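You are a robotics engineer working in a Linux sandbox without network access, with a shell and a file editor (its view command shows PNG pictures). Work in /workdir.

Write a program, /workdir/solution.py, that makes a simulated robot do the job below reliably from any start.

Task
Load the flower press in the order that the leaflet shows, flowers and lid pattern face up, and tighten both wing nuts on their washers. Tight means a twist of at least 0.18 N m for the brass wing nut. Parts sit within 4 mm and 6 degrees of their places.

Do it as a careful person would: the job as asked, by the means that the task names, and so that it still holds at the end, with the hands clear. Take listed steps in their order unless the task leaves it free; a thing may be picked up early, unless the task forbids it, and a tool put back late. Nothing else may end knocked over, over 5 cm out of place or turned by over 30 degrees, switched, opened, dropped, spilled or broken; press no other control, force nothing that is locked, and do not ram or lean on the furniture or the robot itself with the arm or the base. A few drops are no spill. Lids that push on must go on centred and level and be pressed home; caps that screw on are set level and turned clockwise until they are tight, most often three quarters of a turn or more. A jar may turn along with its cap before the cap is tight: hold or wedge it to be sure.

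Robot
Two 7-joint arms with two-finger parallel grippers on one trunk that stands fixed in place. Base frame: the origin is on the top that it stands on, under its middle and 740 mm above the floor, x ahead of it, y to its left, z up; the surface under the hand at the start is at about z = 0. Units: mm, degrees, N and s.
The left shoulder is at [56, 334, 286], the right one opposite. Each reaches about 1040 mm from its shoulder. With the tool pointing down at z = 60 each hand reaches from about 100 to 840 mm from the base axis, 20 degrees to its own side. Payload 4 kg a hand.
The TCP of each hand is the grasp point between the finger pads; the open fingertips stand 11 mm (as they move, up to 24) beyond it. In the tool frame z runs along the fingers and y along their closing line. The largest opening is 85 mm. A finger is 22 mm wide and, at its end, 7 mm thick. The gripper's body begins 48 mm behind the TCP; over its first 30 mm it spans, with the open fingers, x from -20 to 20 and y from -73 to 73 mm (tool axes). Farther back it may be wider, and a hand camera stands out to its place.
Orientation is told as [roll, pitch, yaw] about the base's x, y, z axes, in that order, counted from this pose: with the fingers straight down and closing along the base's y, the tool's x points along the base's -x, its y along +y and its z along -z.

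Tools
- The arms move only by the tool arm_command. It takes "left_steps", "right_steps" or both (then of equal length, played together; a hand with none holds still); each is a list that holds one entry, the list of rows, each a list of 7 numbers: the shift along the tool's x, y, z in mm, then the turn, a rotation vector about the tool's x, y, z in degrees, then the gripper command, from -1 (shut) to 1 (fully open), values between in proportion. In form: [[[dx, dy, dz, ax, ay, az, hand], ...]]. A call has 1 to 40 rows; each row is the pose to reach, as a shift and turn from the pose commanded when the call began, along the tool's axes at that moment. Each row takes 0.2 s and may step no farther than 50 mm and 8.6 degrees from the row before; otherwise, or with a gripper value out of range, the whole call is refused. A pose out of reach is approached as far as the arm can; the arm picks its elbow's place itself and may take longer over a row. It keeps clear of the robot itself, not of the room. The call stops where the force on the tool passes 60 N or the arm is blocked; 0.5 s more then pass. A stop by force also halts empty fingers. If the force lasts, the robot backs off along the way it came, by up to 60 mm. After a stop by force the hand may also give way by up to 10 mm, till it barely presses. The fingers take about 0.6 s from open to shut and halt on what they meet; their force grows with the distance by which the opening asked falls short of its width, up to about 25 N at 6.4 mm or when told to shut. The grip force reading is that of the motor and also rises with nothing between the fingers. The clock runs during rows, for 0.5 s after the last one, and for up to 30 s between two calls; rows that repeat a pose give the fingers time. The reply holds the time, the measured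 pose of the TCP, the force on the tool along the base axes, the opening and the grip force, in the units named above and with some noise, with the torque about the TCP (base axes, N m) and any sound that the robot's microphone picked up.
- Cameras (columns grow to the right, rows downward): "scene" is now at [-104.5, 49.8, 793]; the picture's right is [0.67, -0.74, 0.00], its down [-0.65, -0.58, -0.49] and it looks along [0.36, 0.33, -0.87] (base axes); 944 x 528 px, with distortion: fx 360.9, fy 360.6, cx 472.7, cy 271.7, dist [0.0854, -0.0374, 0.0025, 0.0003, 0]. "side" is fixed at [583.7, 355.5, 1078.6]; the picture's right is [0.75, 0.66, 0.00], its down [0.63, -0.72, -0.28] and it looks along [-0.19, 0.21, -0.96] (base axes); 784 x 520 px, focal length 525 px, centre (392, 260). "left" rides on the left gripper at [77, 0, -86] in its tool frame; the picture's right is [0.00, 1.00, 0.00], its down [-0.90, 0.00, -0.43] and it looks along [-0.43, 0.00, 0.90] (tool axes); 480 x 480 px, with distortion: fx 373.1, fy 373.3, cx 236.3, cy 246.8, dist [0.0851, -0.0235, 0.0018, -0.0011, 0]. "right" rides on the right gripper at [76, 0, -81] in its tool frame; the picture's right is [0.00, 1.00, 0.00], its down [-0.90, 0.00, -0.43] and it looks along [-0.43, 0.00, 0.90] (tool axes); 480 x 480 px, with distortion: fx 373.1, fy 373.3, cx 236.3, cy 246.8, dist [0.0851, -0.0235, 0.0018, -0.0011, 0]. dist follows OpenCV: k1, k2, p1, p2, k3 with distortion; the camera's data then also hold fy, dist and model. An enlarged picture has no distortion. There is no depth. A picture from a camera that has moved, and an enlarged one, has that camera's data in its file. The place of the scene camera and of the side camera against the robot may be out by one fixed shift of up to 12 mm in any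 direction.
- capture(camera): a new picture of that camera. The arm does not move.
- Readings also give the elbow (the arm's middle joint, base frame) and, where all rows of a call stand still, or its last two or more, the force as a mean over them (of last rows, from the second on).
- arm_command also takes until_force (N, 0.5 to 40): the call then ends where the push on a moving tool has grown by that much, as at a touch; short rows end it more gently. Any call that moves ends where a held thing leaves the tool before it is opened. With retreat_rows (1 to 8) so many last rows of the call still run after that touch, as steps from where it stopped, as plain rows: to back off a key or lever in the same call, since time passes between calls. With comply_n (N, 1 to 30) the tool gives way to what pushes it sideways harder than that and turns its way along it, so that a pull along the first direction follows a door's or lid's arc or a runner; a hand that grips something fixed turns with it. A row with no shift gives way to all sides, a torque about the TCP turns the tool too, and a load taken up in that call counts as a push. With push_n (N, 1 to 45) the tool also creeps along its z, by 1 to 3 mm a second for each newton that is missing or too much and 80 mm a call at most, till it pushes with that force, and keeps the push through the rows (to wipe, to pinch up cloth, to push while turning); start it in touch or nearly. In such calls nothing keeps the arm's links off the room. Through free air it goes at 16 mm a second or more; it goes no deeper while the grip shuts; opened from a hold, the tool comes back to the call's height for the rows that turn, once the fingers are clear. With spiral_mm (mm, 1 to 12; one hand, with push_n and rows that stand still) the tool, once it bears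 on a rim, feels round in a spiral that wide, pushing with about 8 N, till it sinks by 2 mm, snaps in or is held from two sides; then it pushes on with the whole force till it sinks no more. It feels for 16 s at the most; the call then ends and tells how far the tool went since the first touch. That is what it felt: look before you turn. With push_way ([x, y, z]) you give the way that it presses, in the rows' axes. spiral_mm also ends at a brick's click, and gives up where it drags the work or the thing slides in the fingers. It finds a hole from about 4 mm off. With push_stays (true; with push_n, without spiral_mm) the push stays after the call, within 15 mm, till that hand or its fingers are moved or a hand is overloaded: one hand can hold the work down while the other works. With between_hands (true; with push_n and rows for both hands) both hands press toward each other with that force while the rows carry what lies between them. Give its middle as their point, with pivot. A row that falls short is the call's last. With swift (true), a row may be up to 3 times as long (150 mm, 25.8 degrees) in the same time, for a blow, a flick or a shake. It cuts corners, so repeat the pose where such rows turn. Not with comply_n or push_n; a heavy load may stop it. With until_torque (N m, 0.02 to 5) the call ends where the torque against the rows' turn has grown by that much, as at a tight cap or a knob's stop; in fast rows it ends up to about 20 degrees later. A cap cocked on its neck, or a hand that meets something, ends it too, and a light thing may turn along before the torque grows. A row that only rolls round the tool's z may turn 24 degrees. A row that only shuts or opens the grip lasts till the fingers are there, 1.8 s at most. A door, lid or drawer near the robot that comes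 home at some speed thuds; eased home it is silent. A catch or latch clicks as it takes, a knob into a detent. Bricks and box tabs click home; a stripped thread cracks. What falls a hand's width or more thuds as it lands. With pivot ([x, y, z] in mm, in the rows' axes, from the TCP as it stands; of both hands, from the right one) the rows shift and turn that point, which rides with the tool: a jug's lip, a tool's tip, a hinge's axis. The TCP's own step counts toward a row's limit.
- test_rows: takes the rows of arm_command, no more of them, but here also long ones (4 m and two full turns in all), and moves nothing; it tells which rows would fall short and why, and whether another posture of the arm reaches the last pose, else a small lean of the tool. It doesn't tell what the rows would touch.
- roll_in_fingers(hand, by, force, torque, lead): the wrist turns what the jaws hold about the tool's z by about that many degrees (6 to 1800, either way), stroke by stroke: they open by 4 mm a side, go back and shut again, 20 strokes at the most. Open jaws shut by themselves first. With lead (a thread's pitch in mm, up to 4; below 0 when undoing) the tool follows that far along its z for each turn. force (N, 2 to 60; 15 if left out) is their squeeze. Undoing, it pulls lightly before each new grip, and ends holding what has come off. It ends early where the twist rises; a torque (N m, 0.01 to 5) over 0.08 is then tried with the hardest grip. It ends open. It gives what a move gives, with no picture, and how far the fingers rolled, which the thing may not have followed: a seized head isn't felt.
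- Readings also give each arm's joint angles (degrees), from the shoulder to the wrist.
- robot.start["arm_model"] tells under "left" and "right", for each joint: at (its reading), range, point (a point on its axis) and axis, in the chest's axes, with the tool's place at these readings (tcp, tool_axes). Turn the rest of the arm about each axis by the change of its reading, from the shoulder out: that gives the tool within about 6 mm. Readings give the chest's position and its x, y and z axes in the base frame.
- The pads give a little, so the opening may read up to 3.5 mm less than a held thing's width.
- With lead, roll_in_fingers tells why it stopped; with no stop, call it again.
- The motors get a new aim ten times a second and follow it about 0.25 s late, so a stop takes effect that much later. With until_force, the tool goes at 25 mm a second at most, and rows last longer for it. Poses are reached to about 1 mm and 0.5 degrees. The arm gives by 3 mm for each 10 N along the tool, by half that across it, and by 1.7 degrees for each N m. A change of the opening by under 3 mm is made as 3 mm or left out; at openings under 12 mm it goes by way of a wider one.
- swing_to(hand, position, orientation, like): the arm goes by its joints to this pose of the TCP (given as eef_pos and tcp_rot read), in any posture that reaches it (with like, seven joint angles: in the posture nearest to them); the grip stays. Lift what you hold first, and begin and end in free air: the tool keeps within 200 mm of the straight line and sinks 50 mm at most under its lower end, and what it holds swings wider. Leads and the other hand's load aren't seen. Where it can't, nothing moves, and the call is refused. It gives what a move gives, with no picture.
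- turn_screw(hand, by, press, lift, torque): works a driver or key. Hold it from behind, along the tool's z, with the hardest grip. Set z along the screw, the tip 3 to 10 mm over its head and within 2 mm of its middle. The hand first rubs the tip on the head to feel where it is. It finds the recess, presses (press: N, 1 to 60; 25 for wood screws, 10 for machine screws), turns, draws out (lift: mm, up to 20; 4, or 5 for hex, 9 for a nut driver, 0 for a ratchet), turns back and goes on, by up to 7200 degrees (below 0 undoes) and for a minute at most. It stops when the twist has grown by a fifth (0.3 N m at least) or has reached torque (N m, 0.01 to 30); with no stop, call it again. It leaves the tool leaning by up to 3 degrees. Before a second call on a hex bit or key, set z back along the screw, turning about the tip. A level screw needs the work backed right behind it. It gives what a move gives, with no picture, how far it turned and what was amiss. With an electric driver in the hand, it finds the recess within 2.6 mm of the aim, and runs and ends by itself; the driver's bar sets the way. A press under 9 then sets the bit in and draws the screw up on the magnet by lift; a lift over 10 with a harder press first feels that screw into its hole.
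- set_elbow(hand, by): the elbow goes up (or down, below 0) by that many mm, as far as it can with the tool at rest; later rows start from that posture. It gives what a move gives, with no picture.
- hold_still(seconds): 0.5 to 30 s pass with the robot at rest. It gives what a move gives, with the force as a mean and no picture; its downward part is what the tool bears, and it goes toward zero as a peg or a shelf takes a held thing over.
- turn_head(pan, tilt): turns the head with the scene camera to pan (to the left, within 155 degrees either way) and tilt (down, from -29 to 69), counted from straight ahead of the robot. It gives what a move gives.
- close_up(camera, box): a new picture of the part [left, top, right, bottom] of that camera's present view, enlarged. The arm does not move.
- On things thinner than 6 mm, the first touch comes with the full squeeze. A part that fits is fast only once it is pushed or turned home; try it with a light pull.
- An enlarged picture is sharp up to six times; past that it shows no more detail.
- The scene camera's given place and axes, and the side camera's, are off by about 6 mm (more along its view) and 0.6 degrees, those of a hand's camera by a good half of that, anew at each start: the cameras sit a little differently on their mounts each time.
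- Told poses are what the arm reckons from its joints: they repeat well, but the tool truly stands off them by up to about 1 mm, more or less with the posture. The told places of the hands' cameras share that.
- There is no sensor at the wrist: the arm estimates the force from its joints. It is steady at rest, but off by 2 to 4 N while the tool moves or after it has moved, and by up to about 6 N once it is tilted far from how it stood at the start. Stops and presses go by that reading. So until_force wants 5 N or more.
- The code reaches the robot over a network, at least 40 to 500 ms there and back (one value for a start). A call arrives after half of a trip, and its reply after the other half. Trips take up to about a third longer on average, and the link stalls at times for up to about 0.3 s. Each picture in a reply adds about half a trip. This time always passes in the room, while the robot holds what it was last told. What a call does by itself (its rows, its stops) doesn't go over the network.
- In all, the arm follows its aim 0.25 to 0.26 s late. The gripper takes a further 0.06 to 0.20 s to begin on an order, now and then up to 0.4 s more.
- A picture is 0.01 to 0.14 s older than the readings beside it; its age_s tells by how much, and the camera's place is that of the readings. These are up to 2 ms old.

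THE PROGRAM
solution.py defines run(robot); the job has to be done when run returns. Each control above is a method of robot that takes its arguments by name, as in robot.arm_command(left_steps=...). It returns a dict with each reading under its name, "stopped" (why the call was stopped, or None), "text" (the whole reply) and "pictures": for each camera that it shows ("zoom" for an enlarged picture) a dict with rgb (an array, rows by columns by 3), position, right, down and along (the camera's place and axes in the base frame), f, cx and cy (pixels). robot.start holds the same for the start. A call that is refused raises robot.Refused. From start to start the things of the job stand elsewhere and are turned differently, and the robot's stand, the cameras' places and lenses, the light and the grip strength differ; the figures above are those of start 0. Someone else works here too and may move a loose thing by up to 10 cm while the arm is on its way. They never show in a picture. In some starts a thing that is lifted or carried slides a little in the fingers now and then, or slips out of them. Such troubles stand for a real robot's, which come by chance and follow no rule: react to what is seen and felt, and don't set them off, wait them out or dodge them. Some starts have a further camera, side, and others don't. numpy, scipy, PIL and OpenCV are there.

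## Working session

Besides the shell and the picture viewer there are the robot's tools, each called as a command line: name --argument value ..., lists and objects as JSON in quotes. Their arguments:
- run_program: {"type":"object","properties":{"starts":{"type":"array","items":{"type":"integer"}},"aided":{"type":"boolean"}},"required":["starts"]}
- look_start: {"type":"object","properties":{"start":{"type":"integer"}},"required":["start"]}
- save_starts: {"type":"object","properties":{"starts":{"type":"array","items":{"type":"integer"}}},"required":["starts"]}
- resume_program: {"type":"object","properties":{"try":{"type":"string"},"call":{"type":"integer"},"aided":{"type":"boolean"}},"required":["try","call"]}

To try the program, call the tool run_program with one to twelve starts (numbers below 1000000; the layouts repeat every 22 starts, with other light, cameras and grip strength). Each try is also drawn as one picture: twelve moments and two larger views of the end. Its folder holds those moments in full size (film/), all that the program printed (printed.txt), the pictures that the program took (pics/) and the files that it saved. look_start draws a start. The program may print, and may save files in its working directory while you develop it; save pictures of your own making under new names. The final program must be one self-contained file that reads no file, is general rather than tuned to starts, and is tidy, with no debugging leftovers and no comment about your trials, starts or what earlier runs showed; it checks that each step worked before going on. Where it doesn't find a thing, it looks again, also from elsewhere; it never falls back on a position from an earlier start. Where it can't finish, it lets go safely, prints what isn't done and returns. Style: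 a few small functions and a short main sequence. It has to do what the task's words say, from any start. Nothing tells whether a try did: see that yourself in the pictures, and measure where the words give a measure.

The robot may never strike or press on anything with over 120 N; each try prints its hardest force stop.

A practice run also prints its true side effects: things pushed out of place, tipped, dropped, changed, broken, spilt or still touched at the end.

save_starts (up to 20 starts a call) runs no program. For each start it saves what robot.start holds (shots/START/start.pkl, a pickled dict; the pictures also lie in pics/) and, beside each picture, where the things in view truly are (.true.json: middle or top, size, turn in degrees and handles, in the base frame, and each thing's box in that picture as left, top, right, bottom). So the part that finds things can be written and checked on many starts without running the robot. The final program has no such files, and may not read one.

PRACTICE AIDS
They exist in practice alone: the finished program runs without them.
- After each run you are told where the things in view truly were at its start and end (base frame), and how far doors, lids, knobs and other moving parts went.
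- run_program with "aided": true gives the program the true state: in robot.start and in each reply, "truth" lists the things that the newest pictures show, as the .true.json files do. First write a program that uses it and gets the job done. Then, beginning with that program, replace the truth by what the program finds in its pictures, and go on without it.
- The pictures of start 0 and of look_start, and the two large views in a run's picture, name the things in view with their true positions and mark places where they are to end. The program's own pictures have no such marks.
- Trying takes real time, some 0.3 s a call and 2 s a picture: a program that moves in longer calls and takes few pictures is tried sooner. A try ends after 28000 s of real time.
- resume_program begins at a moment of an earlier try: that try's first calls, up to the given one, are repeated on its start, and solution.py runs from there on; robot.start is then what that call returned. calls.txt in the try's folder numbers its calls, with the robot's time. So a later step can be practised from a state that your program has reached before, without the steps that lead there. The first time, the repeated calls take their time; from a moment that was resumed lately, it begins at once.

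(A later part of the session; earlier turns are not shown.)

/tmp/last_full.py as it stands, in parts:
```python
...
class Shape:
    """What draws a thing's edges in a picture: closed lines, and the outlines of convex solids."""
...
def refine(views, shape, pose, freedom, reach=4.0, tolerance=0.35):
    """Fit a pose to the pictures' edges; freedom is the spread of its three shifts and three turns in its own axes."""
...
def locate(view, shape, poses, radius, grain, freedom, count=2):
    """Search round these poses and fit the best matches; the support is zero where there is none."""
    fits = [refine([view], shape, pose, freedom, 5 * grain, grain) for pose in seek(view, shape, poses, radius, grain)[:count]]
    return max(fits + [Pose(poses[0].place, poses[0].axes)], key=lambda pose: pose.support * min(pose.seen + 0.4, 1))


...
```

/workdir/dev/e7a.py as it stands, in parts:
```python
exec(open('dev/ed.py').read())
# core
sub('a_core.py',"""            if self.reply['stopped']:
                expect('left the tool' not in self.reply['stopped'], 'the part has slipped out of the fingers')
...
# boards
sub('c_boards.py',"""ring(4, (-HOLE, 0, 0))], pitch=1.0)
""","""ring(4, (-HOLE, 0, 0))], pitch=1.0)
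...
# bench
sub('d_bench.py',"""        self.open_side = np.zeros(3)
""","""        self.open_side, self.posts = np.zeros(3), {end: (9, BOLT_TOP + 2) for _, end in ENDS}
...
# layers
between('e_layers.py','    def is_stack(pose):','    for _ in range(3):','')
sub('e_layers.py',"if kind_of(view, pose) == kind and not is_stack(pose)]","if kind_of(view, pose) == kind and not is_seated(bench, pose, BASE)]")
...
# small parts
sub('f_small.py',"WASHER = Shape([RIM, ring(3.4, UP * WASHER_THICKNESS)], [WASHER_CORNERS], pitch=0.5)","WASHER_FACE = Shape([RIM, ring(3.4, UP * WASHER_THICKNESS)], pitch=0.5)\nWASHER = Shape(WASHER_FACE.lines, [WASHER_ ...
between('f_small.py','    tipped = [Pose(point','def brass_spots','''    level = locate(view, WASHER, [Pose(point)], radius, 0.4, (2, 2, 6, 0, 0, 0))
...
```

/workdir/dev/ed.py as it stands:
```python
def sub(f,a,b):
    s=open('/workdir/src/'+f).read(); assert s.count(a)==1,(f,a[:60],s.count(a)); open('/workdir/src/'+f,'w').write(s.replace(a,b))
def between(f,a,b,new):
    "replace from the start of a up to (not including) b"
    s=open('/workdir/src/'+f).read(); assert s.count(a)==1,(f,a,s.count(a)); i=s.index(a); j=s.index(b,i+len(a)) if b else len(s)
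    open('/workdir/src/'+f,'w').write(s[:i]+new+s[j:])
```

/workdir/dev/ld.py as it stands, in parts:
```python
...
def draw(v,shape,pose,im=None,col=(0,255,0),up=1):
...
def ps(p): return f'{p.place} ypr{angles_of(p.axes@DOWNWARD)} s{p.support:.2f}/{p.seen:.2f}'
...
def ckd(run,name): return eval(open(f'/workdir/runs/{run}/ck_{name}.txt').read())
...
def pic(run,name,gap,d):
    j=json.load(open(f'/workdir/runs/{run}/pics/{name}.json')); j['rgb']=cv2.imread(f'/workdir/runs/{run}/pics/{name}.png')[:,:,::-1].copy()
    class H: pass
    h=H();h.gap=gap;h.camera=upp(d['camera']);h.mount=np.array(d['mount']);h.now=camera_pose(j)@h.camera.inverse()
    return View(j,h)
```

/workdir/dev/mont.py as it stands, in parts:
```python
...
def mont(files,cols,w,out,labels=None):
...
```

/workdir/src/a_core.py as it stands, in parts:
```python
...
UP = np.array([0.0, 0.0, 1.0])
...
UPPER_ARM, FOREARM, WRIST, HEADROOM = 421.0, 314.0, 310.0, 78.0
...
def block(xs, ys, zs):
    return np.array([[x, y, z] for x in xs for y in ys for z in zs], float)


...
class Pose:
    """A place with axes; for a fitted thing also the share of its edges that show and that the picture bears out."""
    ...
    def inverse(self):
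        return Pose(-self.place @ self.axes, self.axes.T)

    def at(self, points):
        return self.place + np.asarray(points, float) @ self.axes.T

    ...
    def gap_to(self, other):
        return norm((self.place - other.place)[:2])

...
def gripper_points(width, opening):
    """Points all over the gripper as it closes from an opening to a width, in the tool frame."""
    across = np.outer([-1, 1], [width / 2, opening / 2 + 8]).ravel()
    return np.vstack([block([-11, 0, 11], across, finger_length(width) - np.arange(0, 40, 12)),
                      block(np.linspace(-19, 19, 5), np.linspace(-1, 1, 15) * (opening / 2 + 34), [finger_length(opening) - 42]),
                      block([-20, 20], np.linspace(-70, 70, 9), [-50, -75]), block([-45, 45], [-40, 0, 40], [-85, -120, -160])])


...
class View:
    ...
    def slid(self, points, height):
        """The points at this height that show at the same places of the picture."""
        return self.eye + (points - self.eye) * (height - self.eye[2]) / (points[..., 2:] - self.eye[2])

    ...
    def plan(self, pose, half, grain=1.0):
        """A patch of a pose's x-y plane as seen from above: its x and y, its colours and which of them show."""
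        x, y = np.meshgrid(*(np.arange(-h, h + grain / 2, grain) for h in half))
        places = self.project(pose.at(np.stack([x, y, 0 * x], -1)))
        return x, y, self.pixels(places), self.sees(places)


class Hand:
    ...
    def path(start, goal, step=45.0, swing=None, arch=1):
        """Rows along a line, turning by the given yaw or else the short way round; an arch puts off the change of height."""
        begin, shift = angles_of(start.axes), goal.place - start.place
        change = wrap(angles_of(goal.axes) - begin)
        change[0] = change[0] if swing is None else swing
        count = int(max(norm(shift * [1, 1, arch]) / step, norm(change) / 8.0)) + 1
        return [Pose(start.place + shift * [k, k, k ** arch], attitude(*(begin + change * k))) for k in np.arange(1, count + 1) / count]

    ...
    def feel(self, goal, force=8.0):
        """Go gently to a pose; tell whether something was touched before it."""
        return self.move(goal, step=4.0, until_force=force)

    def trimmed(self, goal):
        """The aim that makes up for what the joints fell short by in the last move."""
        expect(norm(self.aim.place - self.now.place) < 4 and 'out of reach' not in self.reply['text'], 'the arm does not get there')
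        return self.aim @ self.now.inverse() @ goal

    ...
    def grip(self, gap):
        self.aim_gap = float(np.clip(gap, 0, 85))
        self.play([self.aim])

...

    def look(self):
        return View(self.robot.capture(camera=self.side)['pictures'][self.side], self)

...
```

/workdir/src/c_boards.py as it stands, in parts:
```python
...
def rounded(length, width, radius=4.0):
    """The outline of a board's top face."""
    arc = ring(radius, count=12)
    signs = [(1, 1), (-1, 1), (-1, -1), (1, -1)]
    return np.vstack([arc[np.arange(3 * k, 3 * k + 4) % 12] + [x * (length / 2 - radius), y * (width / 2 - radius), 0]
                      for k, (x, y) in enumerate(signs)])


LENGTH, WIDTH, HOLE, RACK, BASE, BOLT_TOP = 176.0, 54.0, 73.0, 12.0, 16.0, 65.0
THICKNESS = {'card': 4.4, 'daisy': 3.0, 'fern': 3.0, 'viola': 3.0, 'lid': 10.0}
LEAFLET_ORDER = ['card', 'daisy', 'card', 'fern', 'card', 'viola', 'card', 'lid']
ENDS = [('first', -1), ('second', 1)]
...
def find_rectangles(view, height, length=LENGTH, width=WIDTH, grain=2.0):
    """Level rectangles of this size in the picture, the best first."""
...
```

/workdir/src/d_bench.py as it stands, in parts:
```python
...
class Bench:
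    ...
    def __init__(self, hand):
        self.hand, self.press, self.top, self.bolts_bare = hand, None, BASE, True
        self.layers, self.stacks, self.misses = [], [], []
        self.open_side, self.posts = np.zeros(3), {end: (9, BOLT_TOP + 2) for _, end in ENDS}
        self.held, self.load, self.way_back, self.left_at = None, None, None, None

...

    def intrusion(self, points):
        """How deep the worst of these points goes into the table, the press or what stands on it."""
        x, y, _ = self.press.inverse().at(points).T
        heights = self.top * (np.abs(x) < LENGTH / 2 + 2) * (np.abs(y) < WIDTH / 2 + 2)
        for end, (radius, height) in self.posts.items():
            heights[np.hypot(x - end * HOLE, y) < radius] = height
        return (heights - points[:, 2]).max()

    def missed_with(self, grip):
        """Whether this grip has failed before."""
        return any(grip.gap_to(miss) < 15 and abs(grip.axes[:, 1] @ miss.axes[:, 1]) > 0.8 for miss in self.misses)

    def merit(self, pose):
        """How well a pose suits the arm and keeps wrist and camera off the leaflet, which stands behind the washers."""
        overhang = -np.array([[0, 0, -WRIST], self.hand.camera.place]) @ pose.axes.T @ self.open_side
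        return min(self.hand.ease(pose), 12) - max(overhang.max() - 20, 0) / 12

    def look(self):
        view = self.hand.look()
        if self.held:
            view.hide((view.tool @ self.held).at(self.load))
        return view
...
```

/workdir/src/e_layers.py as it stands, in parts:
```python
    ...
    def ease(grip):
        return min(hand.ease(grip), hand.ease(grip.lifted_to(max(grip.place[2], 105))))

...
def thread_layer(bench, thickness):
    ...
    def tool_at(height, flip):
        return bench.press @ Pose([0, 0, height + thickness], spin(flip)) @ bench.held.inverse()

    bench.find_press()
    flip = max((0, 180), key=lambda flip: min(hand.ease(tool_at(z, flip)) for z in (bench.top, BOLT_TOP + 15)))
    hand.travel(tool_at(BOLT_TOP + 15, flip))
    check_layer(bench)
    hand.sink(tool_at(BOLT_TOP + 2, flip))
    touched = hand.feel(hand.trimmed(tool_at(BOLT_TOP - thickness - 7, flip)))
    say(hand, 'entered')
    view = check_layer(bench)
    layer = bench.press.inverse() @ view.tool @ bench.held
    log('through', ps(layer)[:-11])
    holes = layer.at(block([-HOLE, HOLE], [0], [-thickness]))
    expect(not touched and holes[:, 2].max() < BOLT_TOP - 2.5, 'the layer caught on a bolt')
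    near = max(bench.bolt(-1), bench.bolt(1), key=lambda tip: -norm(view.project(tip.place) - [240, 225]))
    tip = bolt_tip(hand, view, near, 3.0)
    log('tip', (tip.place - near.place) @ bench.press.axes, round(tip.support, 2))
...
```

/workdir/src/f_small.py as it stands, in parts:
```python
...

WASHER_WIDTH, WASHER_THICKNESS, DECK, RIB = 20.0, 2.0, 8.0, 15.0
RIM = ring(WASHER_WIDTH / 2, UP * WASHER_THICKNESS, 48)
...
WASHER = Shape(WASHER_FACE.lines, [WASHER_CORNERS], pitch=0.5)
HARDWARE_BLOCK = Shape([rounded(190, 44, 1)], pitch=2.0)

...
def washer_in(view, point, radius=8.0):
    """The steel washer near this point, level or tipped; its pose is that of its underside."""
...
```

```bash
cd /workdir; for f in runs/03[267]_*/log.txt; do awk -v F=$f '/^again/{a=$0} /^deck/{d=$0} /^washer/{ if(a!=""){print substr(F,6,12), a, "|", d, "|", $0; a=""}}' $f; done | sed 's/ypr//g; s/  */ /g' | cut -c1-215 | head -70
```

```text
032_start1/l again [455.17 409.1 16.63] [0. 0. 0.] s0.96/1.00 | deck [429.75 406.59 8. ] [6.12 0. 0. ] s0.98/1.00 | washer [455.54 409.31 14.92] [0. 0. 0.] s0.95/1.00
032_start1/l again [405.15 403.03 15.83] [0. 0. 0.] s0.99/1.00 | deck [429.43 405.65 8. ] [6.1 0. 0. ] s0.99/1.00 | washer [406.14 403.88 14.99] [0. 0. 0.] s0.96/1.00
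032_start10/ again [429.31 397.3 15.78] [0. 0. 0.] s1.00/1.00 | deck [404.39 395.92 8. ] [4.5 0. 0. ] s0.99/1.00 | washer [429.58 398.61 15.16] [0. 0. 0.] s0.94/1.00
032_start10/ again [380.16 393.73 15.96] [0. 0. 0.] s0.99/1.00 | deck [404.8 396.17 8. ] [4.52 0. 0. ] s1.00/1.00 | washer [379.69 394.71 15. ] [0. 0. 0.] s0.95/1.00
032_start11/ again [448.11 397.05 16.3 ] [0. 0. 0.] s1.00/1.00 | deck [423.51 397.27 8. ] [0.67 0. 0. ] s0.99/1.00 | washer [447.96 396.84 15.15] [0. 0. 0.] s0.94/1.00
032_start11/ again [396.78 396.44 16.28] [0. 0. 0.] s1.00/1.00 | deck [428.18 396.6 8. ] [0.65 0. 0. ] s0.86/0.98 | washer [398.02 396.57 15.4 ] [0. 0. 0.] s0.98/1.00
032_start2/l again [401.83 387.95 16.25] [0. 0. 0.] s0.97/1.00 | deck [426.56 388.04 8. ] [-0.7 0. 0. ] s0.98/1.00 | washer [401.69 388.4 15.36] [0. 0. 0.] s0.94/1.00
032_start2/l again [452.17 387.58 15.3 ] [0. 0. 0.] s0.99/1.00 | deck [426.79 388.39 8. ] [-0.63 0. 0. ] s0.97/1.00 | washer [451.63 387.87 15.29] [0. 0. 0.] s0.93/1.00
032_start3/l again [394.6 401.91 16.63] [0. 0. 0.] s1.00/1.00 | deck [419.06 402.52 8. ] [-0.01 0. 0. ] s0.97/1.00 | washer [394.88 401.99 15.5 ] [0. 0. 0.] s0.97/1.00
032_start3/l again [444.73 401.55 16.21] [0. 0. 0.] s1.00/1.00 | deck [419.27 402.14 8. ] [-0.04 0. 0. ] s0.97/1.00 | washer [444.85 402.1 15.38] [0. 0. 0.] s0.95/1.00
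032_start4/l again [443.57 413.21 18.14] [0. 0. 0.] s0.88/1.00 | deck [419.08 414.03 8. ] [-1.02 0. 0. ] s0.99/1.00 | washer [442.71 415.03 15.09] [0. 0. 0.] s0.96/1.00
032_start4/l again [393.26 414.96 17.62] [0. 0. 0.] s1.00/1.00 | deck [417.9 415.49 8. ] [-1.06 0. 0. ] s0.99/1.00 | washer [392.73 415.85 14.96] [0. 0. 0.] s0.96/1.00
036_start17/ again [393.97 403.28 15.8 ] [0. 0. 0.] s0.99/1.00 | deck [418.4 403.47 8. ] [-0.23 0. 0. ] s0.97/1.00 | washer [394.43 402.04 15.14] [0. 0. 0.] s0.93/1.00
036_start17/ again [443.02 402.8 17.07] [0. 0. 0.] s0.99/1.00 | deck [417.47 402.72 8. ] [-0.21 0. 0. ] s0.97/1.00 | washer [444.36 402.12 15.09] [0. 0. 0.] s0.93/1.00
036_start21/ again [389.72 394.18 16.53] [0. 0. 0.] s1.00/1.00 | deck [415.07 391.64 8. ] [173.6 0. 0. ] s0.99/1.00 | washer [389.76 393.96 14.98] [0. 0. 0.] s0.95/1.00
036_start21/ again [439.64 388.7 15.47] [0. 0. 0.] s0.97/1.00 | deck [414.37 391.97 8. ] [173.63 0. 0. ] s0.98/1.00 | washer [439.34 388.83 15.14] [0. 0. 0.] s0.93/1.00
036_start38/ again [ 443.66 -532.45 15.83] [0. 0. 0.] s0.97/1.00 | deck [ 441.26 -560.6 8. ] [86.87 0. 0. ] s0.97/1.00 | washer [ 444.49 -532.65 20.58] [-0.28 49.77 -2.09] s0.73/1.00
036_start38/ again [ 443.54 -532.18 16.98] [0. 0. 0.] s1.00/1.00 | deck [ 441.31 -560.48 8. ] [86.89 0. 0. ] s1.00/1.00 | washer [ 444.87 -532.5 21.02] [-0.32 50.42 -2.22] s0.76/1.00
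036_start38/ again [ 444.14 -533.57 17.14] [0. 0. 0.] s0.85/1.00 | deck [ 441.6 -561.98 8. ] [86.79 0. 0. ] s0.97/1.00 | washer [ 444.5 -532.37 20.1 ] [-0.19 49.84 -1.32] s0.74/1.00
036_start38/ again [ 438.03 -582.47 14.82] [0. 0. 0.] s0.97/1.00 | deck [ 440.15 -558.29 8. ] [87.25 0. 0. ] s0.97/1.00 | washer [ 437.98 -582.59 14.96] [0. 0. 0.] s0.93/1.00
036_start5/l again [381.47 385.39 16.56] [0. 0. 0.] s0.98/1.00 | deck [406.11 384.93 8. ] [178.31 0. 0. ] s0.97/1.00 | washer [381.13 384.94 15.35] [0. 0. 0.] s0.96/1.00
036_start5/l again [431.05 384.08 16.38] [0. 0. 0.] s0.97/1.00 | deck [405.54 384.97 8. ] [178.27 0. 0. ] s0.98/1.00 | washer [431.06 383.65 15.43] [0. 0. 0.] s0.94/1.00
036_start8/l again [447.78 402.35 16.2 ] [0. 0. 0.] s0.99/1.00 | deck [422.44 404.48 8. ] [176.58 0. 0. ] s0.99/1.00 | washer [447.92 401.94 15.44] [0. 0. 0.] s0.95/1.00
036_start8/l again [398.45 405.63 15.28] [0. 0. 0.] s0.99/1.00 | deck [423.59 404.7 8. ] [176.56 0. 0. ] s1.00/1.00 | washer [398.3 405.37 15.24] [0. 0. 0.] s0.96/1.00
037_start0/l again [408.09 411.69 16.31] [0. 0. 0.] s1.00/1.00 | deck [432.9 408.1 8. ] [170.29 0. 0. ] s0.98/1.00 | washer [408.53 411.64 15.51] [0. 0. 0.] s0.98/1.00
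037_start0/l again [457.16 402.47 15.48] [0. 0. 0.] s0.89/1.00 | deck [432.69 407.49 8. ] [170.28 0. 0. ] s0.97/1.00 | washer [457.76 402.52 15.24] [0. 0. 0.] s0.95/1.00
037_start0/l again [391.65 416.56 55.24] [-0.14 31.79 0.98] s0.73/1.00 | deck [432.69 407.49 8. ] [170.28 0. 0. ] s0.97/1.00 | washer [390.81 410.37 52.24] [0. 0. 0.] s0.19/1.00
037_start0/l again [391.88 414.69 53.02] [ 0.02 31.41 1.91] s0.72/1.00 | deck [432.69 407.49 8. ] [170.28 0. 0. ] s0.97/1.00 | washer [390.94 423.98 46.07] [0. 0. 0.] s0.21/1.00
037_start0/l again [391.8 414.61 52.78] [-0.01 31.72 1.68] s0.76/1.00 | deck [432.69 407.49 8. ] [170.28 0. 0. ] s0.97/1.00 | washer [390.66 423.95 46.09] [0. 0. 0.] s0.23/1.00
037_start0/l again [391.99 414.63 53.54] [-0.07 32.52 -1.02] s0.74/1.00 | deck [432.69 407.49 8. ] [170.28 0. 0. ] s0.97/1.00 | washer [395.47 406.36 58.03] [0. 0. 0.] s0.22/1.00
037_start0/l again [389.74 414.26 28.4 ] [-0.01 20.42 2.15] s0.74/1.00 | deck [432.69 407.49 8. ] [170.28 0. 0. ] s0.97/1.00 | washer [394.26 414.22 19.59] [0. 0. 0.] s0.73/1.00
037_start0/l again [391.95 416.06 53.57] [-0.13 31.68 0.38] s0.75/1.00 | deck [432.69 407.49 8. ] [170.28 0. 0. ] s0.97/1.00 | washer [390.18 410.68 50.99] [0. 0. 0.] s0.20/1.00
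037_start0/l again [391.74 415.32 53.17] [-0.14 32.85 -1.76] s0.75/1.00 | deck [432.69 407.49 8. ] [170.28 0. 0. ] s0.97/1.00 | washer [390.31 411.7 52.04] [0. 0. 0.] s0.22/1.00
037_start0/l again [392.04 415.19 53.14] [-0.1 31.44 0.71] s0.74/1.00 | deck [432.69 407.49 8. ] [170.28 0. 0. ] s0.97/1.00 | washer [396.4 405.54 59.15] [0. 0. 0.] s0.24/1.00
037_start13/ again [415.19 393.22 16.61] [0. 0. 0.] s1.00/1.00 | deck [439.69 395.1 8. ] [4.07 0. 0. ] s0.97/1.00 | washer [415.42 393.66 15.24] [0. 0. 0.] s0.94/1.00
037_start13/ again [391.65 392.17 7.78] [0. 0. 0.] s0.85/1.00 | deck [419.42 393.76 8. ] [4.09 0. 0. ] s0.78/1.00 | washer [391.97 392.6 8.52] [0. 0. 0.] s0.89/1.00
037_start13/ again [397.1 386.55 12.6 ] [0. 0. 0.] s0.85/1.00 | deck [428.49 388.12 8. ] [3.97 0. 0. ] s0.77/1.00 | washer [397.58 387.23 8.49] [0. 0. 0.] s0.89/1.00
037_start13/ again [396.63 383. 12.23] [0. 0. 0.] s0.85/1.00 | deck [431.91 385.4 8. ] [4.85 0. 0. ] s0.80/1.00 | washer [396.99 383.67 8.83] [0. 0. 0.] s0.89/1.00
037_start13/ again [387.88 378.32 7.87] [0. 0. 0.] s0.83/1.00 | deck [417.98 379.83 8. ] [4.52 0. 0. ] s0.79/1.00 | washer [388.36 378.94 8.69] [0. 0. 0.] s0.90/1.00
037_start13/ again [397.35 366.11 12.97] [0. 0. 0.] s0.86/1.00 | deck [432.04 375.61 8. ] [3.84 0. 0. ] s0.86/1.00 | washer [397.28 367.52 8.95] [0. 0. 0.] s0.90/1.00
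037_start13/ again [439.02 374.28 17.06] [0. 0. 0.] s0.86/1.00 | deck [417.21 373.22 8. ] [2.18 0. 0. ] s0.99/1.00 | washer [438.71 374.2 15.12] [0. 0. 0.] s0.93/1.00
037_start13/ again [379.54 336.08 2.55] [0. 0. 0.] s0.81/1.00 | deck [414.6 328.38 8. ] [2.26 0. 0. ] s0.58/1.00 | washer [380.07 336.19 0.23] [0. 0. 0.] s0.81/1.00
037_start18/ again [404.34 379.84 16.64] [0. 0. 0.] s1.00/1.00 | deck [429.83 378.13 8. ] [177.32 0. 0. ] s0.99/1.00 | washer [404.15 380.39 15.18] [0. 0. 0.] s0.96/1.00
037_start18/ again [412.57 421.35 1.83] [0. 0. 0.] s1.00/1.00 | deck [427.3 430.06 8. ] [176.93 0. 0. ] s0.36/1.00 | washer [413.42 421.47 0.64] [0. 0. 0.] s0.94/1.00
037_start18/ again [412.7 421.21 1.42] [0. 0. 0.] s1.00/1.00 | deck [420.55 433.13 8. ] [0.08 0. 0. ] s0.53/1.00 | washer [413.23 421.61 0.62] [0. 0. 0.] s0.93/1.00
037_start18/ again [412.68 421.22 1.4 ] [0. 0. 0.] s1.00/1.00 | deck [424.92 389.07 8. ] [172.44 0. 0. ] s0.44/1.00 | washer [413.37 421.3 0.37] [0. 0. 0.] s0.93/1.00
037_start18/ again [412.7 421.65 1.41] [0. 0. 0.] s1.00/1.00 | deck [415.49 433.15 8. ] [-0.43 0. 0. ] s0.48/1.00 | washer [413.21 421.55 0.47] [0. 0. 0.] s0.95/1.00
037_start18/ again [412.92 421.4 0.47] [0. 0. 0.] s1.00/1.00 | deck [414.63 433.07 8. ] [-0.04 0. 0. ] s0.52/1.00 | washer [413.46 421.73 0.49] [0. 0. 0.] s0.93/1.00
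037_start19/ again [444.19 401.75 18.59] [0. 0. 0.] s0.87/1.00 | deck [419.68 402.33 8. ] [-0.24 0. 0. ] s0.99/1.00 | washer [444.76 402.31 15.53] [0. 0. 0.] s0.96/1.00
037_start19/ again [394.86 402.89 16.09] [0. 0. 0.] s0.93/1.00 | deck [419.39 403.02 8. ] [-0.24 0. 0. ] s0.97/1.00 | washer [394.49 402.24 15.8 ] [0. 0. 0.] s0.96/1.00
037_start19/ again [376.33 402.2 8.25] [0. 0. 0.] s0.87/1.00 | deck [413.48 403.02 8. ] [-0.29 0. 0. ] s0.85/1.00 | washer [376.11 401.72 8.75] [0. 0. 0.] s0.93/1.00
037_start19/ again [376.23 402.17 8.18] [0. 0. 0.] s0.83/1.00 | deck [413.2 403. 8. ] [-0.27 0. 0. ] s0.84/1.00 | washer [375.97 401.72 9.1 ] [0. 0. 0.] s0.92/1.00
037_start19/ again [376.14 402.2 8.18] [0. 0. 0.] s0.86/1.00 | deck [413.75 403. 8. ] [-0.29 0. 0. ] s0.85/1.00 | washer [376.09 401.52 8.75] [0. 0. 0.] s0.91/1.00
037_start19/ again [376.28 402.04 8.14] [0. 0. 0.] s0.90/1.00 | deck [408.51 402.92 8. ] [-0.26 0. 0. ] s0.79/1.00 | washer [376.15 401.69 8.79] [0. 0. 0.] s0.93/1.00
037_start19/ again [376.12 402.36 8.85] [0. 0. 0.] s0.86/1.00 | deck [407.81 402.93 8. ] [-0.27 0. 0. ] s0.79/1.00 | washer [376.09 401.95 8.97] [0. 0. 0.] s0.93/1.00
037_start19/ again [376.39 402.15 8.76] [0. 0. 0.] s0.90/1.00 | deck [413.16 402.79 8. ] [-0.29 0. 0. ] s0.85/1.00 | washer [376.08 401.86 8.64] [0. 0. 0.] s0.92/1.00
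037_start19/ again [376.37 402.29 8.86] [0. 0. 0.] s0.85/1.00 | deck [408.38 402.87 8. ] [-0.32 0. 0. ] s0.79/1.00 | washer [376.16 401.66 8.86] [0. 0. 0.] s0.93/1.00
037_start19/ again [376.32 402.23 8.97] [0. 0. 0.] s0.91/1.00 | deck [414.16 402.89 8. ] [-0.29 0. 0. ] s0.84/1.00 | washer [376.1 401.99 9.07] [0. 0. 0.] s0.93/1.00
037_start20/ again [391.24 379.46 16.33] [0. 0. 0.] s1.00/1.00 | deck [416.27 380.56 8. ] [0.98 0. 0. ] s0.99/1.00 | washer [391.04 379.42 15.27] [0. 0. 0.] s0.94/1.00
037_start20/ again [441.48 380.11 15.59] [0. 0. 0.] s0.86/1.00 | deck [416.61 380.09 8. ] [0.98 0. 0. ] s0.99/1.00 | washer [440.88 380.33 15.13] [0. 0. 0.] s0.88/1.00
037_start20/ again [416.64 380.49 7.69] [0. 0. 0.] s0.98/1.00 | deck [416.3 380.2 8. ] [0.98 0. 0. ] s1.00/1.00 | washer [416.51 380.79 8.13] [0. 0. 0.] s0.92/1.00
037_start20/ again [422.09 372.43 8.52] [0. 0. 0.] s1.00/1.00 | deck [421.99 371.49 8. ] [178.07 0. 0. ] s0.99/1.00 | washer [421.2 372.31 8.14] [0. 0. 0.] s0.92/1.00
037_start20/ again [422.14 371.56 8.28] [0. 0. 0.] s0.97/1.00 | deck [421.06 370.47 8. ] [178.05 0. 0. ] s0.98/1.00 | washer [421.45 372.45 8.15] [0. 0. 0.] s0.91/1.00
037_start20/ again [418.81 376.7 58.65] [-0.35 31.62 -1.96] s0.75/1.00 | deck [421.06 370.47 8. ] [178.05 0. 0. ] s0.98/1.00 | washer [447.62 378.34 110.4 ] [ 0.29 -50.54 -1.55] s0.58/1.00
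037_start20/ again [419.51 374.73 56.33] [-0.13 33.17 0.53] s0.74/1.00 | deck [421.06 370.47 8. ] [178.05 0. 0. ] s0.98/1.00 | washer [445.6 374.61 106.87] [ 0.3 -49.76 -0.84] s0.55/1.00
037_start20/ again [419.68 374.66 56.28] [ 0.01 32.96 1.52] s0.75/1.00 | deck [421.06 370.47 8. ] [178.05 0. 0. ] s0.98/1.00 | washer [445.44 373.63 105.59] [ 0.2 -49.51 -0.33] s0.51/1.00
037_start20/ again [419.74 374.61 56.62] [-0.11 33.06 -0.5 ] s0.76/1.00 | deck [421.06 370.47 8. ] [178.05 0. 0. ] s0.98/1.00 | washer [445.89 375.66 106.75] [ 0.29 -49.75 -1.43] s0.55/1.00
037_start20/ again [419.75 374.91 56.1 ] [-0.02 32.82 0.65] s0.75/1.00 | deck [421.06 370.47 8. ] [178.05 0. 0. ] s0.98/1.00 | washer [443.79 372.54 103.63] [ -0.04 -49.91 0.22] s0.51/1.00
037_start6/l again [392. 371.92 15. ] [0. 0. 0.] s0.97/1.00 | deck [416.8 372.96 8. ] [1.43 0. 0. ] s0.98/1.00 | washer [391.64 371.78 15.06] [0. 0. 0.] s0.96/1.00
037_start6/l again [369.51 496.15 1.19] [0. 0. 0.] s1.00/1.00 | deck [401.62 500.57 8. ] [25.93 0. 0. ] s0.37/1.00 | washer [368.88 495.87 0.4 ] [0. 0. 0.] s0.98/0.88
```

```bash
cd /workdir && cat dev/mont.py; ls runs/037_start0/pics | grep png | sort -n | tail -14; ls runs/037_start20/pics | grep png | sort -n | tail -14; python dev/mont.py view/a.png 6 240 $(ls runs/037_start0/pics/*.png | sort -t/ -k4 -n | tail -12) $(ls runs/037_start20/pics/*.png | sort -t/ -k4 -n | tail -12)
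```

```text
import cv2,sys,numpy as np,os
def mont(files,cols,w,out,labels=None):
    ims=[]
    for i,f in enumerate(files):
        im=cv2.imread(f) if isinstance(f,str) else f
        im=cv2.resize(im,(w,int(im.shape[0]*w/im.shape[1])),interpolation=cv2.INTER_AREA if w<im.shape[1] else cv2.INTER_CUBIC)
        cv2.putText(im,labels[i] if labels else (os.path.basename(f) if isinstance(f,str) else str(i)),(4,16),0,0.5,(0,0,255),2)
        ims.append(im)
    h=max(i.shape[0] for i in ims)
    rows=(len(ims)+cols-1)//cols
    M=np.zeros((rows*h,cols*w,3),np.uint8)
    for i,im in enumerate(ims):
        M[i//cols*h:i//cols*h+im.shape[0],i%cols*w:i%cols*w+w]=im
    cv2.imwrite(out,M)
if __name__=='__main__':
    mont(sys.argv[4:],int(sys.argv[2]),int(sys.argv[3]),sys.argv[1])
656_zoom.png
657_zoom.png
658_zoom.png
660_left.png
661_zoom.png
663_left.png
664_zoom.png
665_zoom.png
666_zoom.png
668_left.png
669_zoom.png
671_left.png
672_zoom.png
676_left.png
645_zoom.png
646_zoom.png
647_zoom.png
648_zoom.png
649_zoom.png
651_left.png
652_zoom.png
653_zoom.png
654_zoom.png
655_zoom.png
656_zoom.png
658_left.png
659_zoom.png
663_left.png
```

View /workdir/view/a.png

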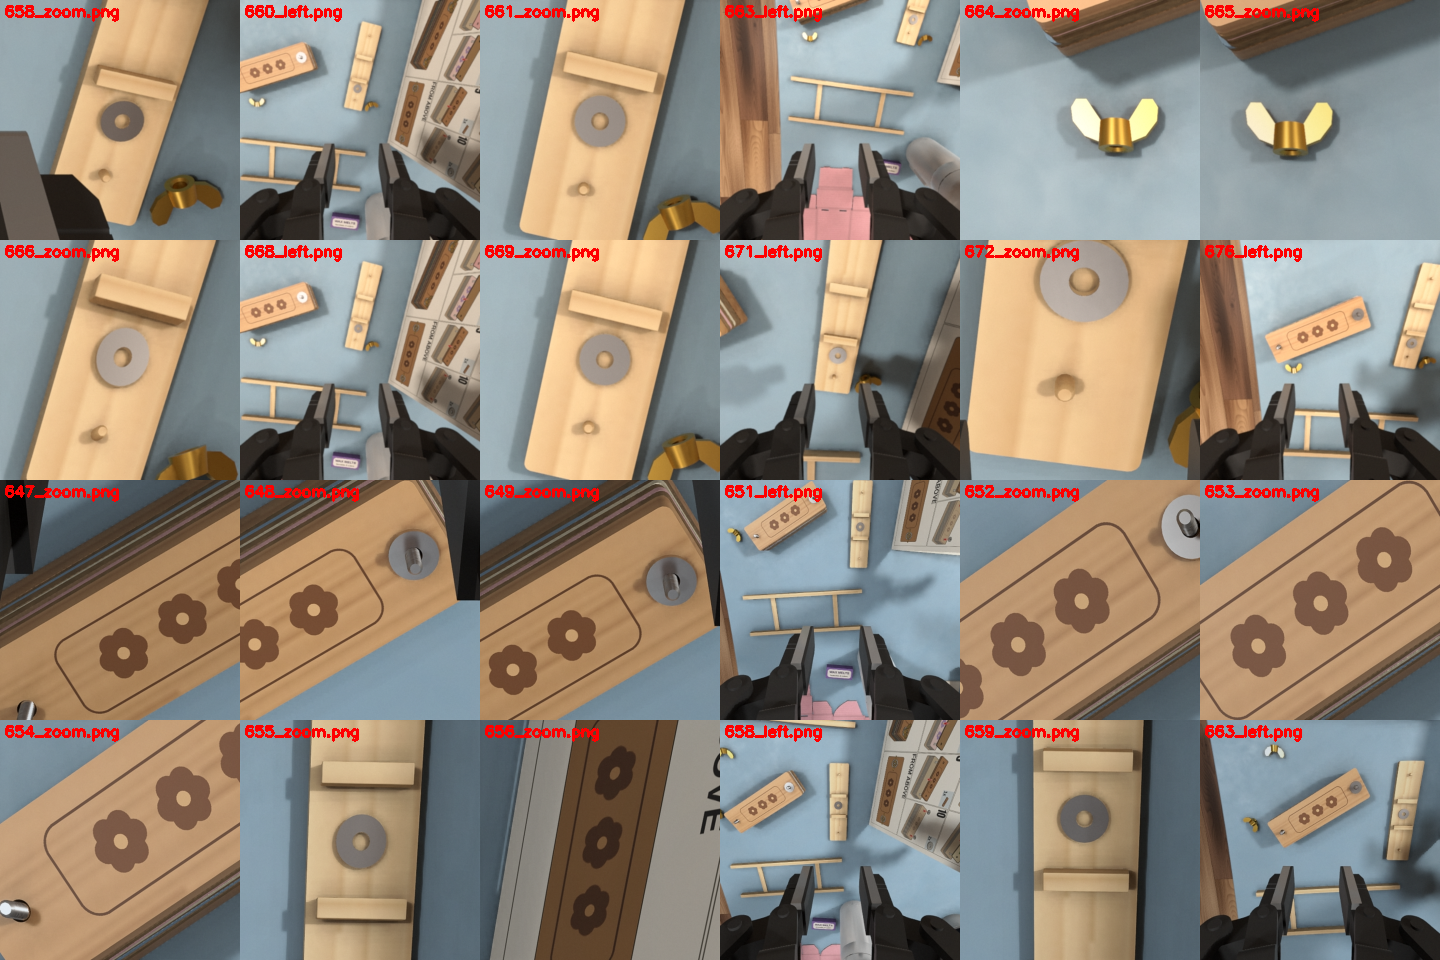

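```bash
cd /workdir && grep -n -B8 -A2 'again \[391.65' runs/037_start0/log.txt | cut -c1-170; cat > dev/t50.py <<'E'
exec(open('dev/ld.py').read())
ims=[]
for run,names,pt in (('037_start0',['658_zoom','661_zoom','666_zoom','669_zoom'],[391,414,8]),('037_start20',['655_zoom','659_zoom'],[421,372,8])):
    d=ckd(run,'left6')
    for n in names:
        v=pic(run,n,32,d)
        for z in (8,15,50):
            p=v.slid(np.array(pt,float),z)
            level = locate(v, WASHER, [Pose(p)], 8, 0.4, (2, 2, 6, 0, 0, 0))
            print(run,n,z,ps(level),'|',ps(washer_in(v,p)))
        ims.append(draw(v,WASHER,washer_in(v,v.slid(np.array(pt,float),15))))
mont(ims,3,400,'view/a.png')
E
python dev/t50.py | sed 's/  */ /g'
```

```text
185-part [-0.03 -0.33 -7.19] 0.5
186-bolts [422.37 599.39   0.09] ypr[111.1   0.    0. ] s0.00/0.00 [np.float64(0.88), np.float64(0.86)] 146.01
187-WASHER ON? [-0.21 -0.32  0.28] 0.82
188-DONE fit the first washer 455.0
189-part? [414.41 625.95  58.6 ] [413.98 625.73  62.29] ypr[0. 0. 0.] s0.35/1.00
190-part? [423.33 600.96  58.6 ] [423.44 600.81  61.35] ypr[0. 0. 0.] s0.36/1.00
191-part? [433.14 575.98  58.6 ] [423.44 600.81  61.35] ypr[0. 0. 0.] s0.36/1.00
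192-part? [390.58 417.62  15.  ] [389.8  414.65   8.27] ypr[0. 0. 0.] s0.88/1.00
193:again [391.65 416.56  55.24] ypr[-0.14 31.79  0.98] s0.73/1.00
194-washer [390.81 410.37  52.24] ypr[0. 0. 0.] s0.19/1.00
195-TROUBLE the washer is not where it was 469.1 None
037_start0 658_zoom 8 [388.72 412.87 7.25] ypr[0. 0. 0.] s0.89/1.00 | [388.81 412.94 7.47] ypr[0. 0. 0.] s0.82/1.00
037_start0 658_zoom 15 [388.82 412.95 7.49] ypr[0. 0. 0.] s0.89/1.00 | [388.82 412.94 7.48] ypr[0. 0. 0.] s0.82/1.00
037_start0 658_zoom 50 [388.72 412.87 7.24] ypr[0. 0. 0.] s0.89/1.00 | [388.81 412.94 7.47] ypr[0. 0. 0.] s0.82/1.00
037_start0 661_zoom 8 [389.73 413.4 22.42] ypr[0. 0. 0.] s0.84/1.00 | [389.88 413.38 23.94] ypr[0. 0. 0.] s0.67/1.00
037_start0 661_zoom 15 [389.73 413.4 22.39] ypr[0. 0. 0.] s0.84/1.00 | [389.88 413.38 23.94] ypr[0. 0. 0.] s0.67/1.00
037_start0 661_zoom 50 [391.76 414.14 46.1 ] ypr[0. 0. 0.] s0.90/1.00 | [391.64 414.08 44.76] ypr[0. 0. 0.] s0.65/1.00
037_start0 666_zoom 8 [388.85 415.15 8.74] ypr[0. 0. 0.] s0.92/1.00 | [388.81 415.23 8.96] ypr[0. 0. 0.] s0.88/1.00
037_start0 666_zoom 15 [388.81 415.21 8.92] ypr[0. 0. 0.] s0.92/1.00 | [388.81 415.23 8.96] ypr[0. 0. 0.] s0.88/1.00
037_start0 666_zoom 50 [388.84 415.17 8.81] ypr[0. 0. 0.] s0.92/1.00 | [388.81 415.23 8.96] ypr[0. 0. 0.] s0.88/1.00
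037_start0 669_zoom 8 [389.57 413.59 22.6 ] ypr[0. 0. 0.] s0.81/1.00 | [391.44 414.48 53.32] ypr[-0.1 31.44 0.72] s0.74/1.00
037_start0 669_zoom 15 [391.62 414.4 45.78] ypr[0. 0. 0.] s0.88/1.00 | [391.44 414.48 53.32] ypr[-0.1 31.45 0.71] s0.74/1.00
037_start0 669_zoom 50 [391.66 414.41 46.22] ypr[0. 0. 0.] s0.89/1.00 | [392.66 414.57 54.59] ypr[ 0.09 -17.16 0.82] s0.71/1.00
037_start20 655_zoom 8 [415.79 377.09 23.15] ypr[0. 0. 0.] s0.78/1.00 | [415.54 377.34 25.71] ypr[0. 0. 0.] s0.62/1.00
037_start20 655_zoom 15 [415.77 377.11 23.24] ypr[0. 0. 0.] s0.75/1.00 | [415.54 377.34 25.7 ] ypr[0. 0. 0.] s0.62/1.00
037_start20 655_zoom 50 [412.84 380.53 46.11] ypr[0. 0. 0.] s0.72/1.00 | [411.32 381.55 57.33] ypr[ 0.51 14.42 -7.39] s0.65/1.00
037_start20 659_zoom 8 [422.68 376.69 29.47] ypr[0. 0. 0.] s0.75/1.00 | [424.14 376.66 40.36] ypr[ 0.17 37.29 -0.06] s0.66/1.00
037_start20 659_zoom 15 [422.64 376.69 29.34] ypr[0. 0. 0.] s0.75/1.00 | [424.13 376.66 40.36] ypr[ 0.12 37.3 -0.1 ] s0.66/1.00
037_start20 659_zoom 50 [422.75 376.69 29.77] ypr[0. 0. 0.] s0.74/1.00 | [423.74 376.71 33.54] ypr[0. 0. 0.] s0.53/1.00
```

```bash
cd /workdir && cat > dev/p8a.py <<'E'
exec(open('dev/ed.py').read())
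sub('a_core.py',"count = int(max(norm(shift * [1, 1, arch]) / step, norm(change) / 8.0)) + 1",
 "count = int(max(norm(shift * [1, 1, arch]) / step, np.hypot(abs(change[0]) + abs(change[2]), change[1]) / 8.2)) + 1")
sub('a_core.py',"across = np.outer([-1, 1], [width / 2, opening / 2 + 8]).ravel()","across = np.outer([-1, 1], np.linspace(width / 2, opening / 2 + 8, 3)).ravel()")
sub('c_boards.py',"LENGTH, WIDTH, HOLE, RACK, BASE, BOLT_TOP = 176.0, 54.0, 73.0, 12.0, 16.0, 65.0\n",
 "LENGTH, WIDTH, HOLE, RACK, BASE, BOLT_TOP = 176.0, 54.0, 73.0, 12.0, 16.0, 65.0\nDECK_LENGTH, DECK_WIDTH, DECK, RIB = 190.0, 44.0, 8.0, 15.0\n")
sub('d_bench.py',"self.open_side, self.posts = np.zeros(3), {end","self.deck, self.posts = Pose([-999, 0, DECK]), {end")
between('d_bench.py',"    def intrusion(self, points):","    def look(self):",'''    def intrusion(self, points):
        """How deep the worst of these points goes into the table, the washers' block, the press or what stands on it."""
        x, y, _ = np.abs(self.deck.inverse().at(points)).T
        rib_or_peg = (np.abs(x - 25) < 5) | (np.hypot(x - HOLE, y) < 5)
        heights = np.where(rib_or_peg, RIB, DECK) * (x < DECK_LENGTH / 2) * (y < DECK_WIDTH / 2)
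        x, y, _ = self.press.inverse().at(points).T
        heights[(np.abs(x) < LENGTH / 2 + 2) & (np.abs(y) < WIDTH / 2 + 2)] = self.top
        for end, (radius, height) in self.posts.items():
            heights[np.hypot(x - end * HOLE, y) < radius] = height
        return (heights - points[:, 2]).max()

    def missed_with(self, grip):
        """How often a grip like this has failed."""
        return sum(grip.gap_to(miss) < 15 and abs(grip.axes[:, 1] @ miss.axes[:, 1]) > 0.8 for miss in self.misses)

    def merit(self, pose):
        """How well a pose suits the arm and keeps wrist and camera off the leaflet, which stands behind the washers' block."""
        behind = -(self.deck.inverse() @ pose).at([[0, 0, 0], [0, 0, -WRIST], self.hand.camera.place])[:, 1]
        return min(self.hand.ease(pose), 12) - max(behind.max() - behind[0] - 20, 0) / 12 - max(behind.max() - 90, 0)

''')
sub('e_layers.py',"    touched = hand.feel(hand.trimmed(tool_at(BOLT_TOP - thickness - 7, flip)))\n",
"    entered = hand.trimmed(tool_at(BOLT_TOP - thickness - 7, flip))\n    touched = hand.feel(entered) and hand.feel(entered)\n")
sub('f_small.py',"WASHER_WIDTH, WASHER_THICKNESS, DECK, RIB = 20.0, 2.0, 8.0, 15.0","WASHER_WIDTH, WASHER_THICKNESS = 20.0, 2.0")
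sub('f_small.py',"HARDWARE_BLOCK = Shape([rounded(190, 44, 1)], pitch=2.0)","DECK_TOP = Shape([rounded(DECK_LENGTH, DECK_WIDTH)], pitch=2.0)")
E
python dev/p8a.py; cat > dev/t51.py <<'E'
exec(open('dev/ld.py').read())
ims=[]
for run,names in (('037_start0',['660_left','671_left']),('037_start20',['658_left'])):
    d=ckd(run,'left6')
    for n in names:
        v=pic(run,n,32,d);t=time.time()
        for r in find_rectangles(v,DECK,190,44)[:5]:
            k=refine([v],DECK_TOP,r,(4,4,0,0,0,3),5,0.8)
            print(run,n,ps(k),round(time.time()-t,1))
            if k.support>.9:
                for z in (0,7):
                    x,y,c,s=v.plan(k+UP*z,(100,28),0.2); im=np.ascontiguousarray(c[:,:,::-1].astype(np.uint8))
                    for X in (-73,-29,-21,21,29,73): cv2.line(im,(int((X+100)*5),0),(int((X+100)*5),280),(0,0,255),1)
                    ims.append(im)
mont(ims,2,700,'view/a.png')
E
python dev/t51.py | sed 's/  */ /g'
```

```text
037_start0 660_left [432.93 407.03 8. ] ypr[170.27 0. 0. ] s0.99/1.00 1.2
037_start0 660_left [346.38 288.52 8. ] ypr[174.52 0. 0. ] s0.37/0.94 1.4
037_start0 660_left [325.1 291.09 8. ] ypr[174.57 0. 0. ] s0.40/0.85 1.4
037_start0 660_left [320.05 233.08 8. ] ypr[158.66 0. 0. ] s0.35/1.00 1.4
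037_start0 660_left [533.86 252.89 8. ] ypr[164.04 0. 0. ] s0.63/0.67 1.5
037_start0 671_left [432.27 406.31 8. ] ypr[170.24 0. 0. ] s1.00/0.73 0.2
037_start0 671_left [366.81 417.58 8. ] ypr[170.25 0. 0. ] s0.72/0.81 0.3
037_start0 671_left [315.88 425.53 8. ] ypr[170.93 0. 0. ] s0.62/0.73 0.4
037_start0 671_left [503.3 394.06 8. ] ypr[170.2 0. 0. ] s0.98/0.54 0.4
037_start20 658_left [417.1 375.58 8. ] ypr[178.1 0. 0. ] s0.98/1.00 1.1
037_start20 658_left [413.71 558.75 8. ] ypr[120.16 0. 0. ] s0.53/1.00 1.2
037_start20 658_left [481.04 373.56 8. ] ypr[-1.71 0. 0. ] s0.69/1.00 1.3
037_start20 658_left [349.29 377.94 8. ] ypr[177.94 0. 0. ] s0.70/1.00 1.3
037_start20 658_left [431.76 527.68 8. ] ypr[120.33 0. 0. ] s0.44/1.00 1.3
```

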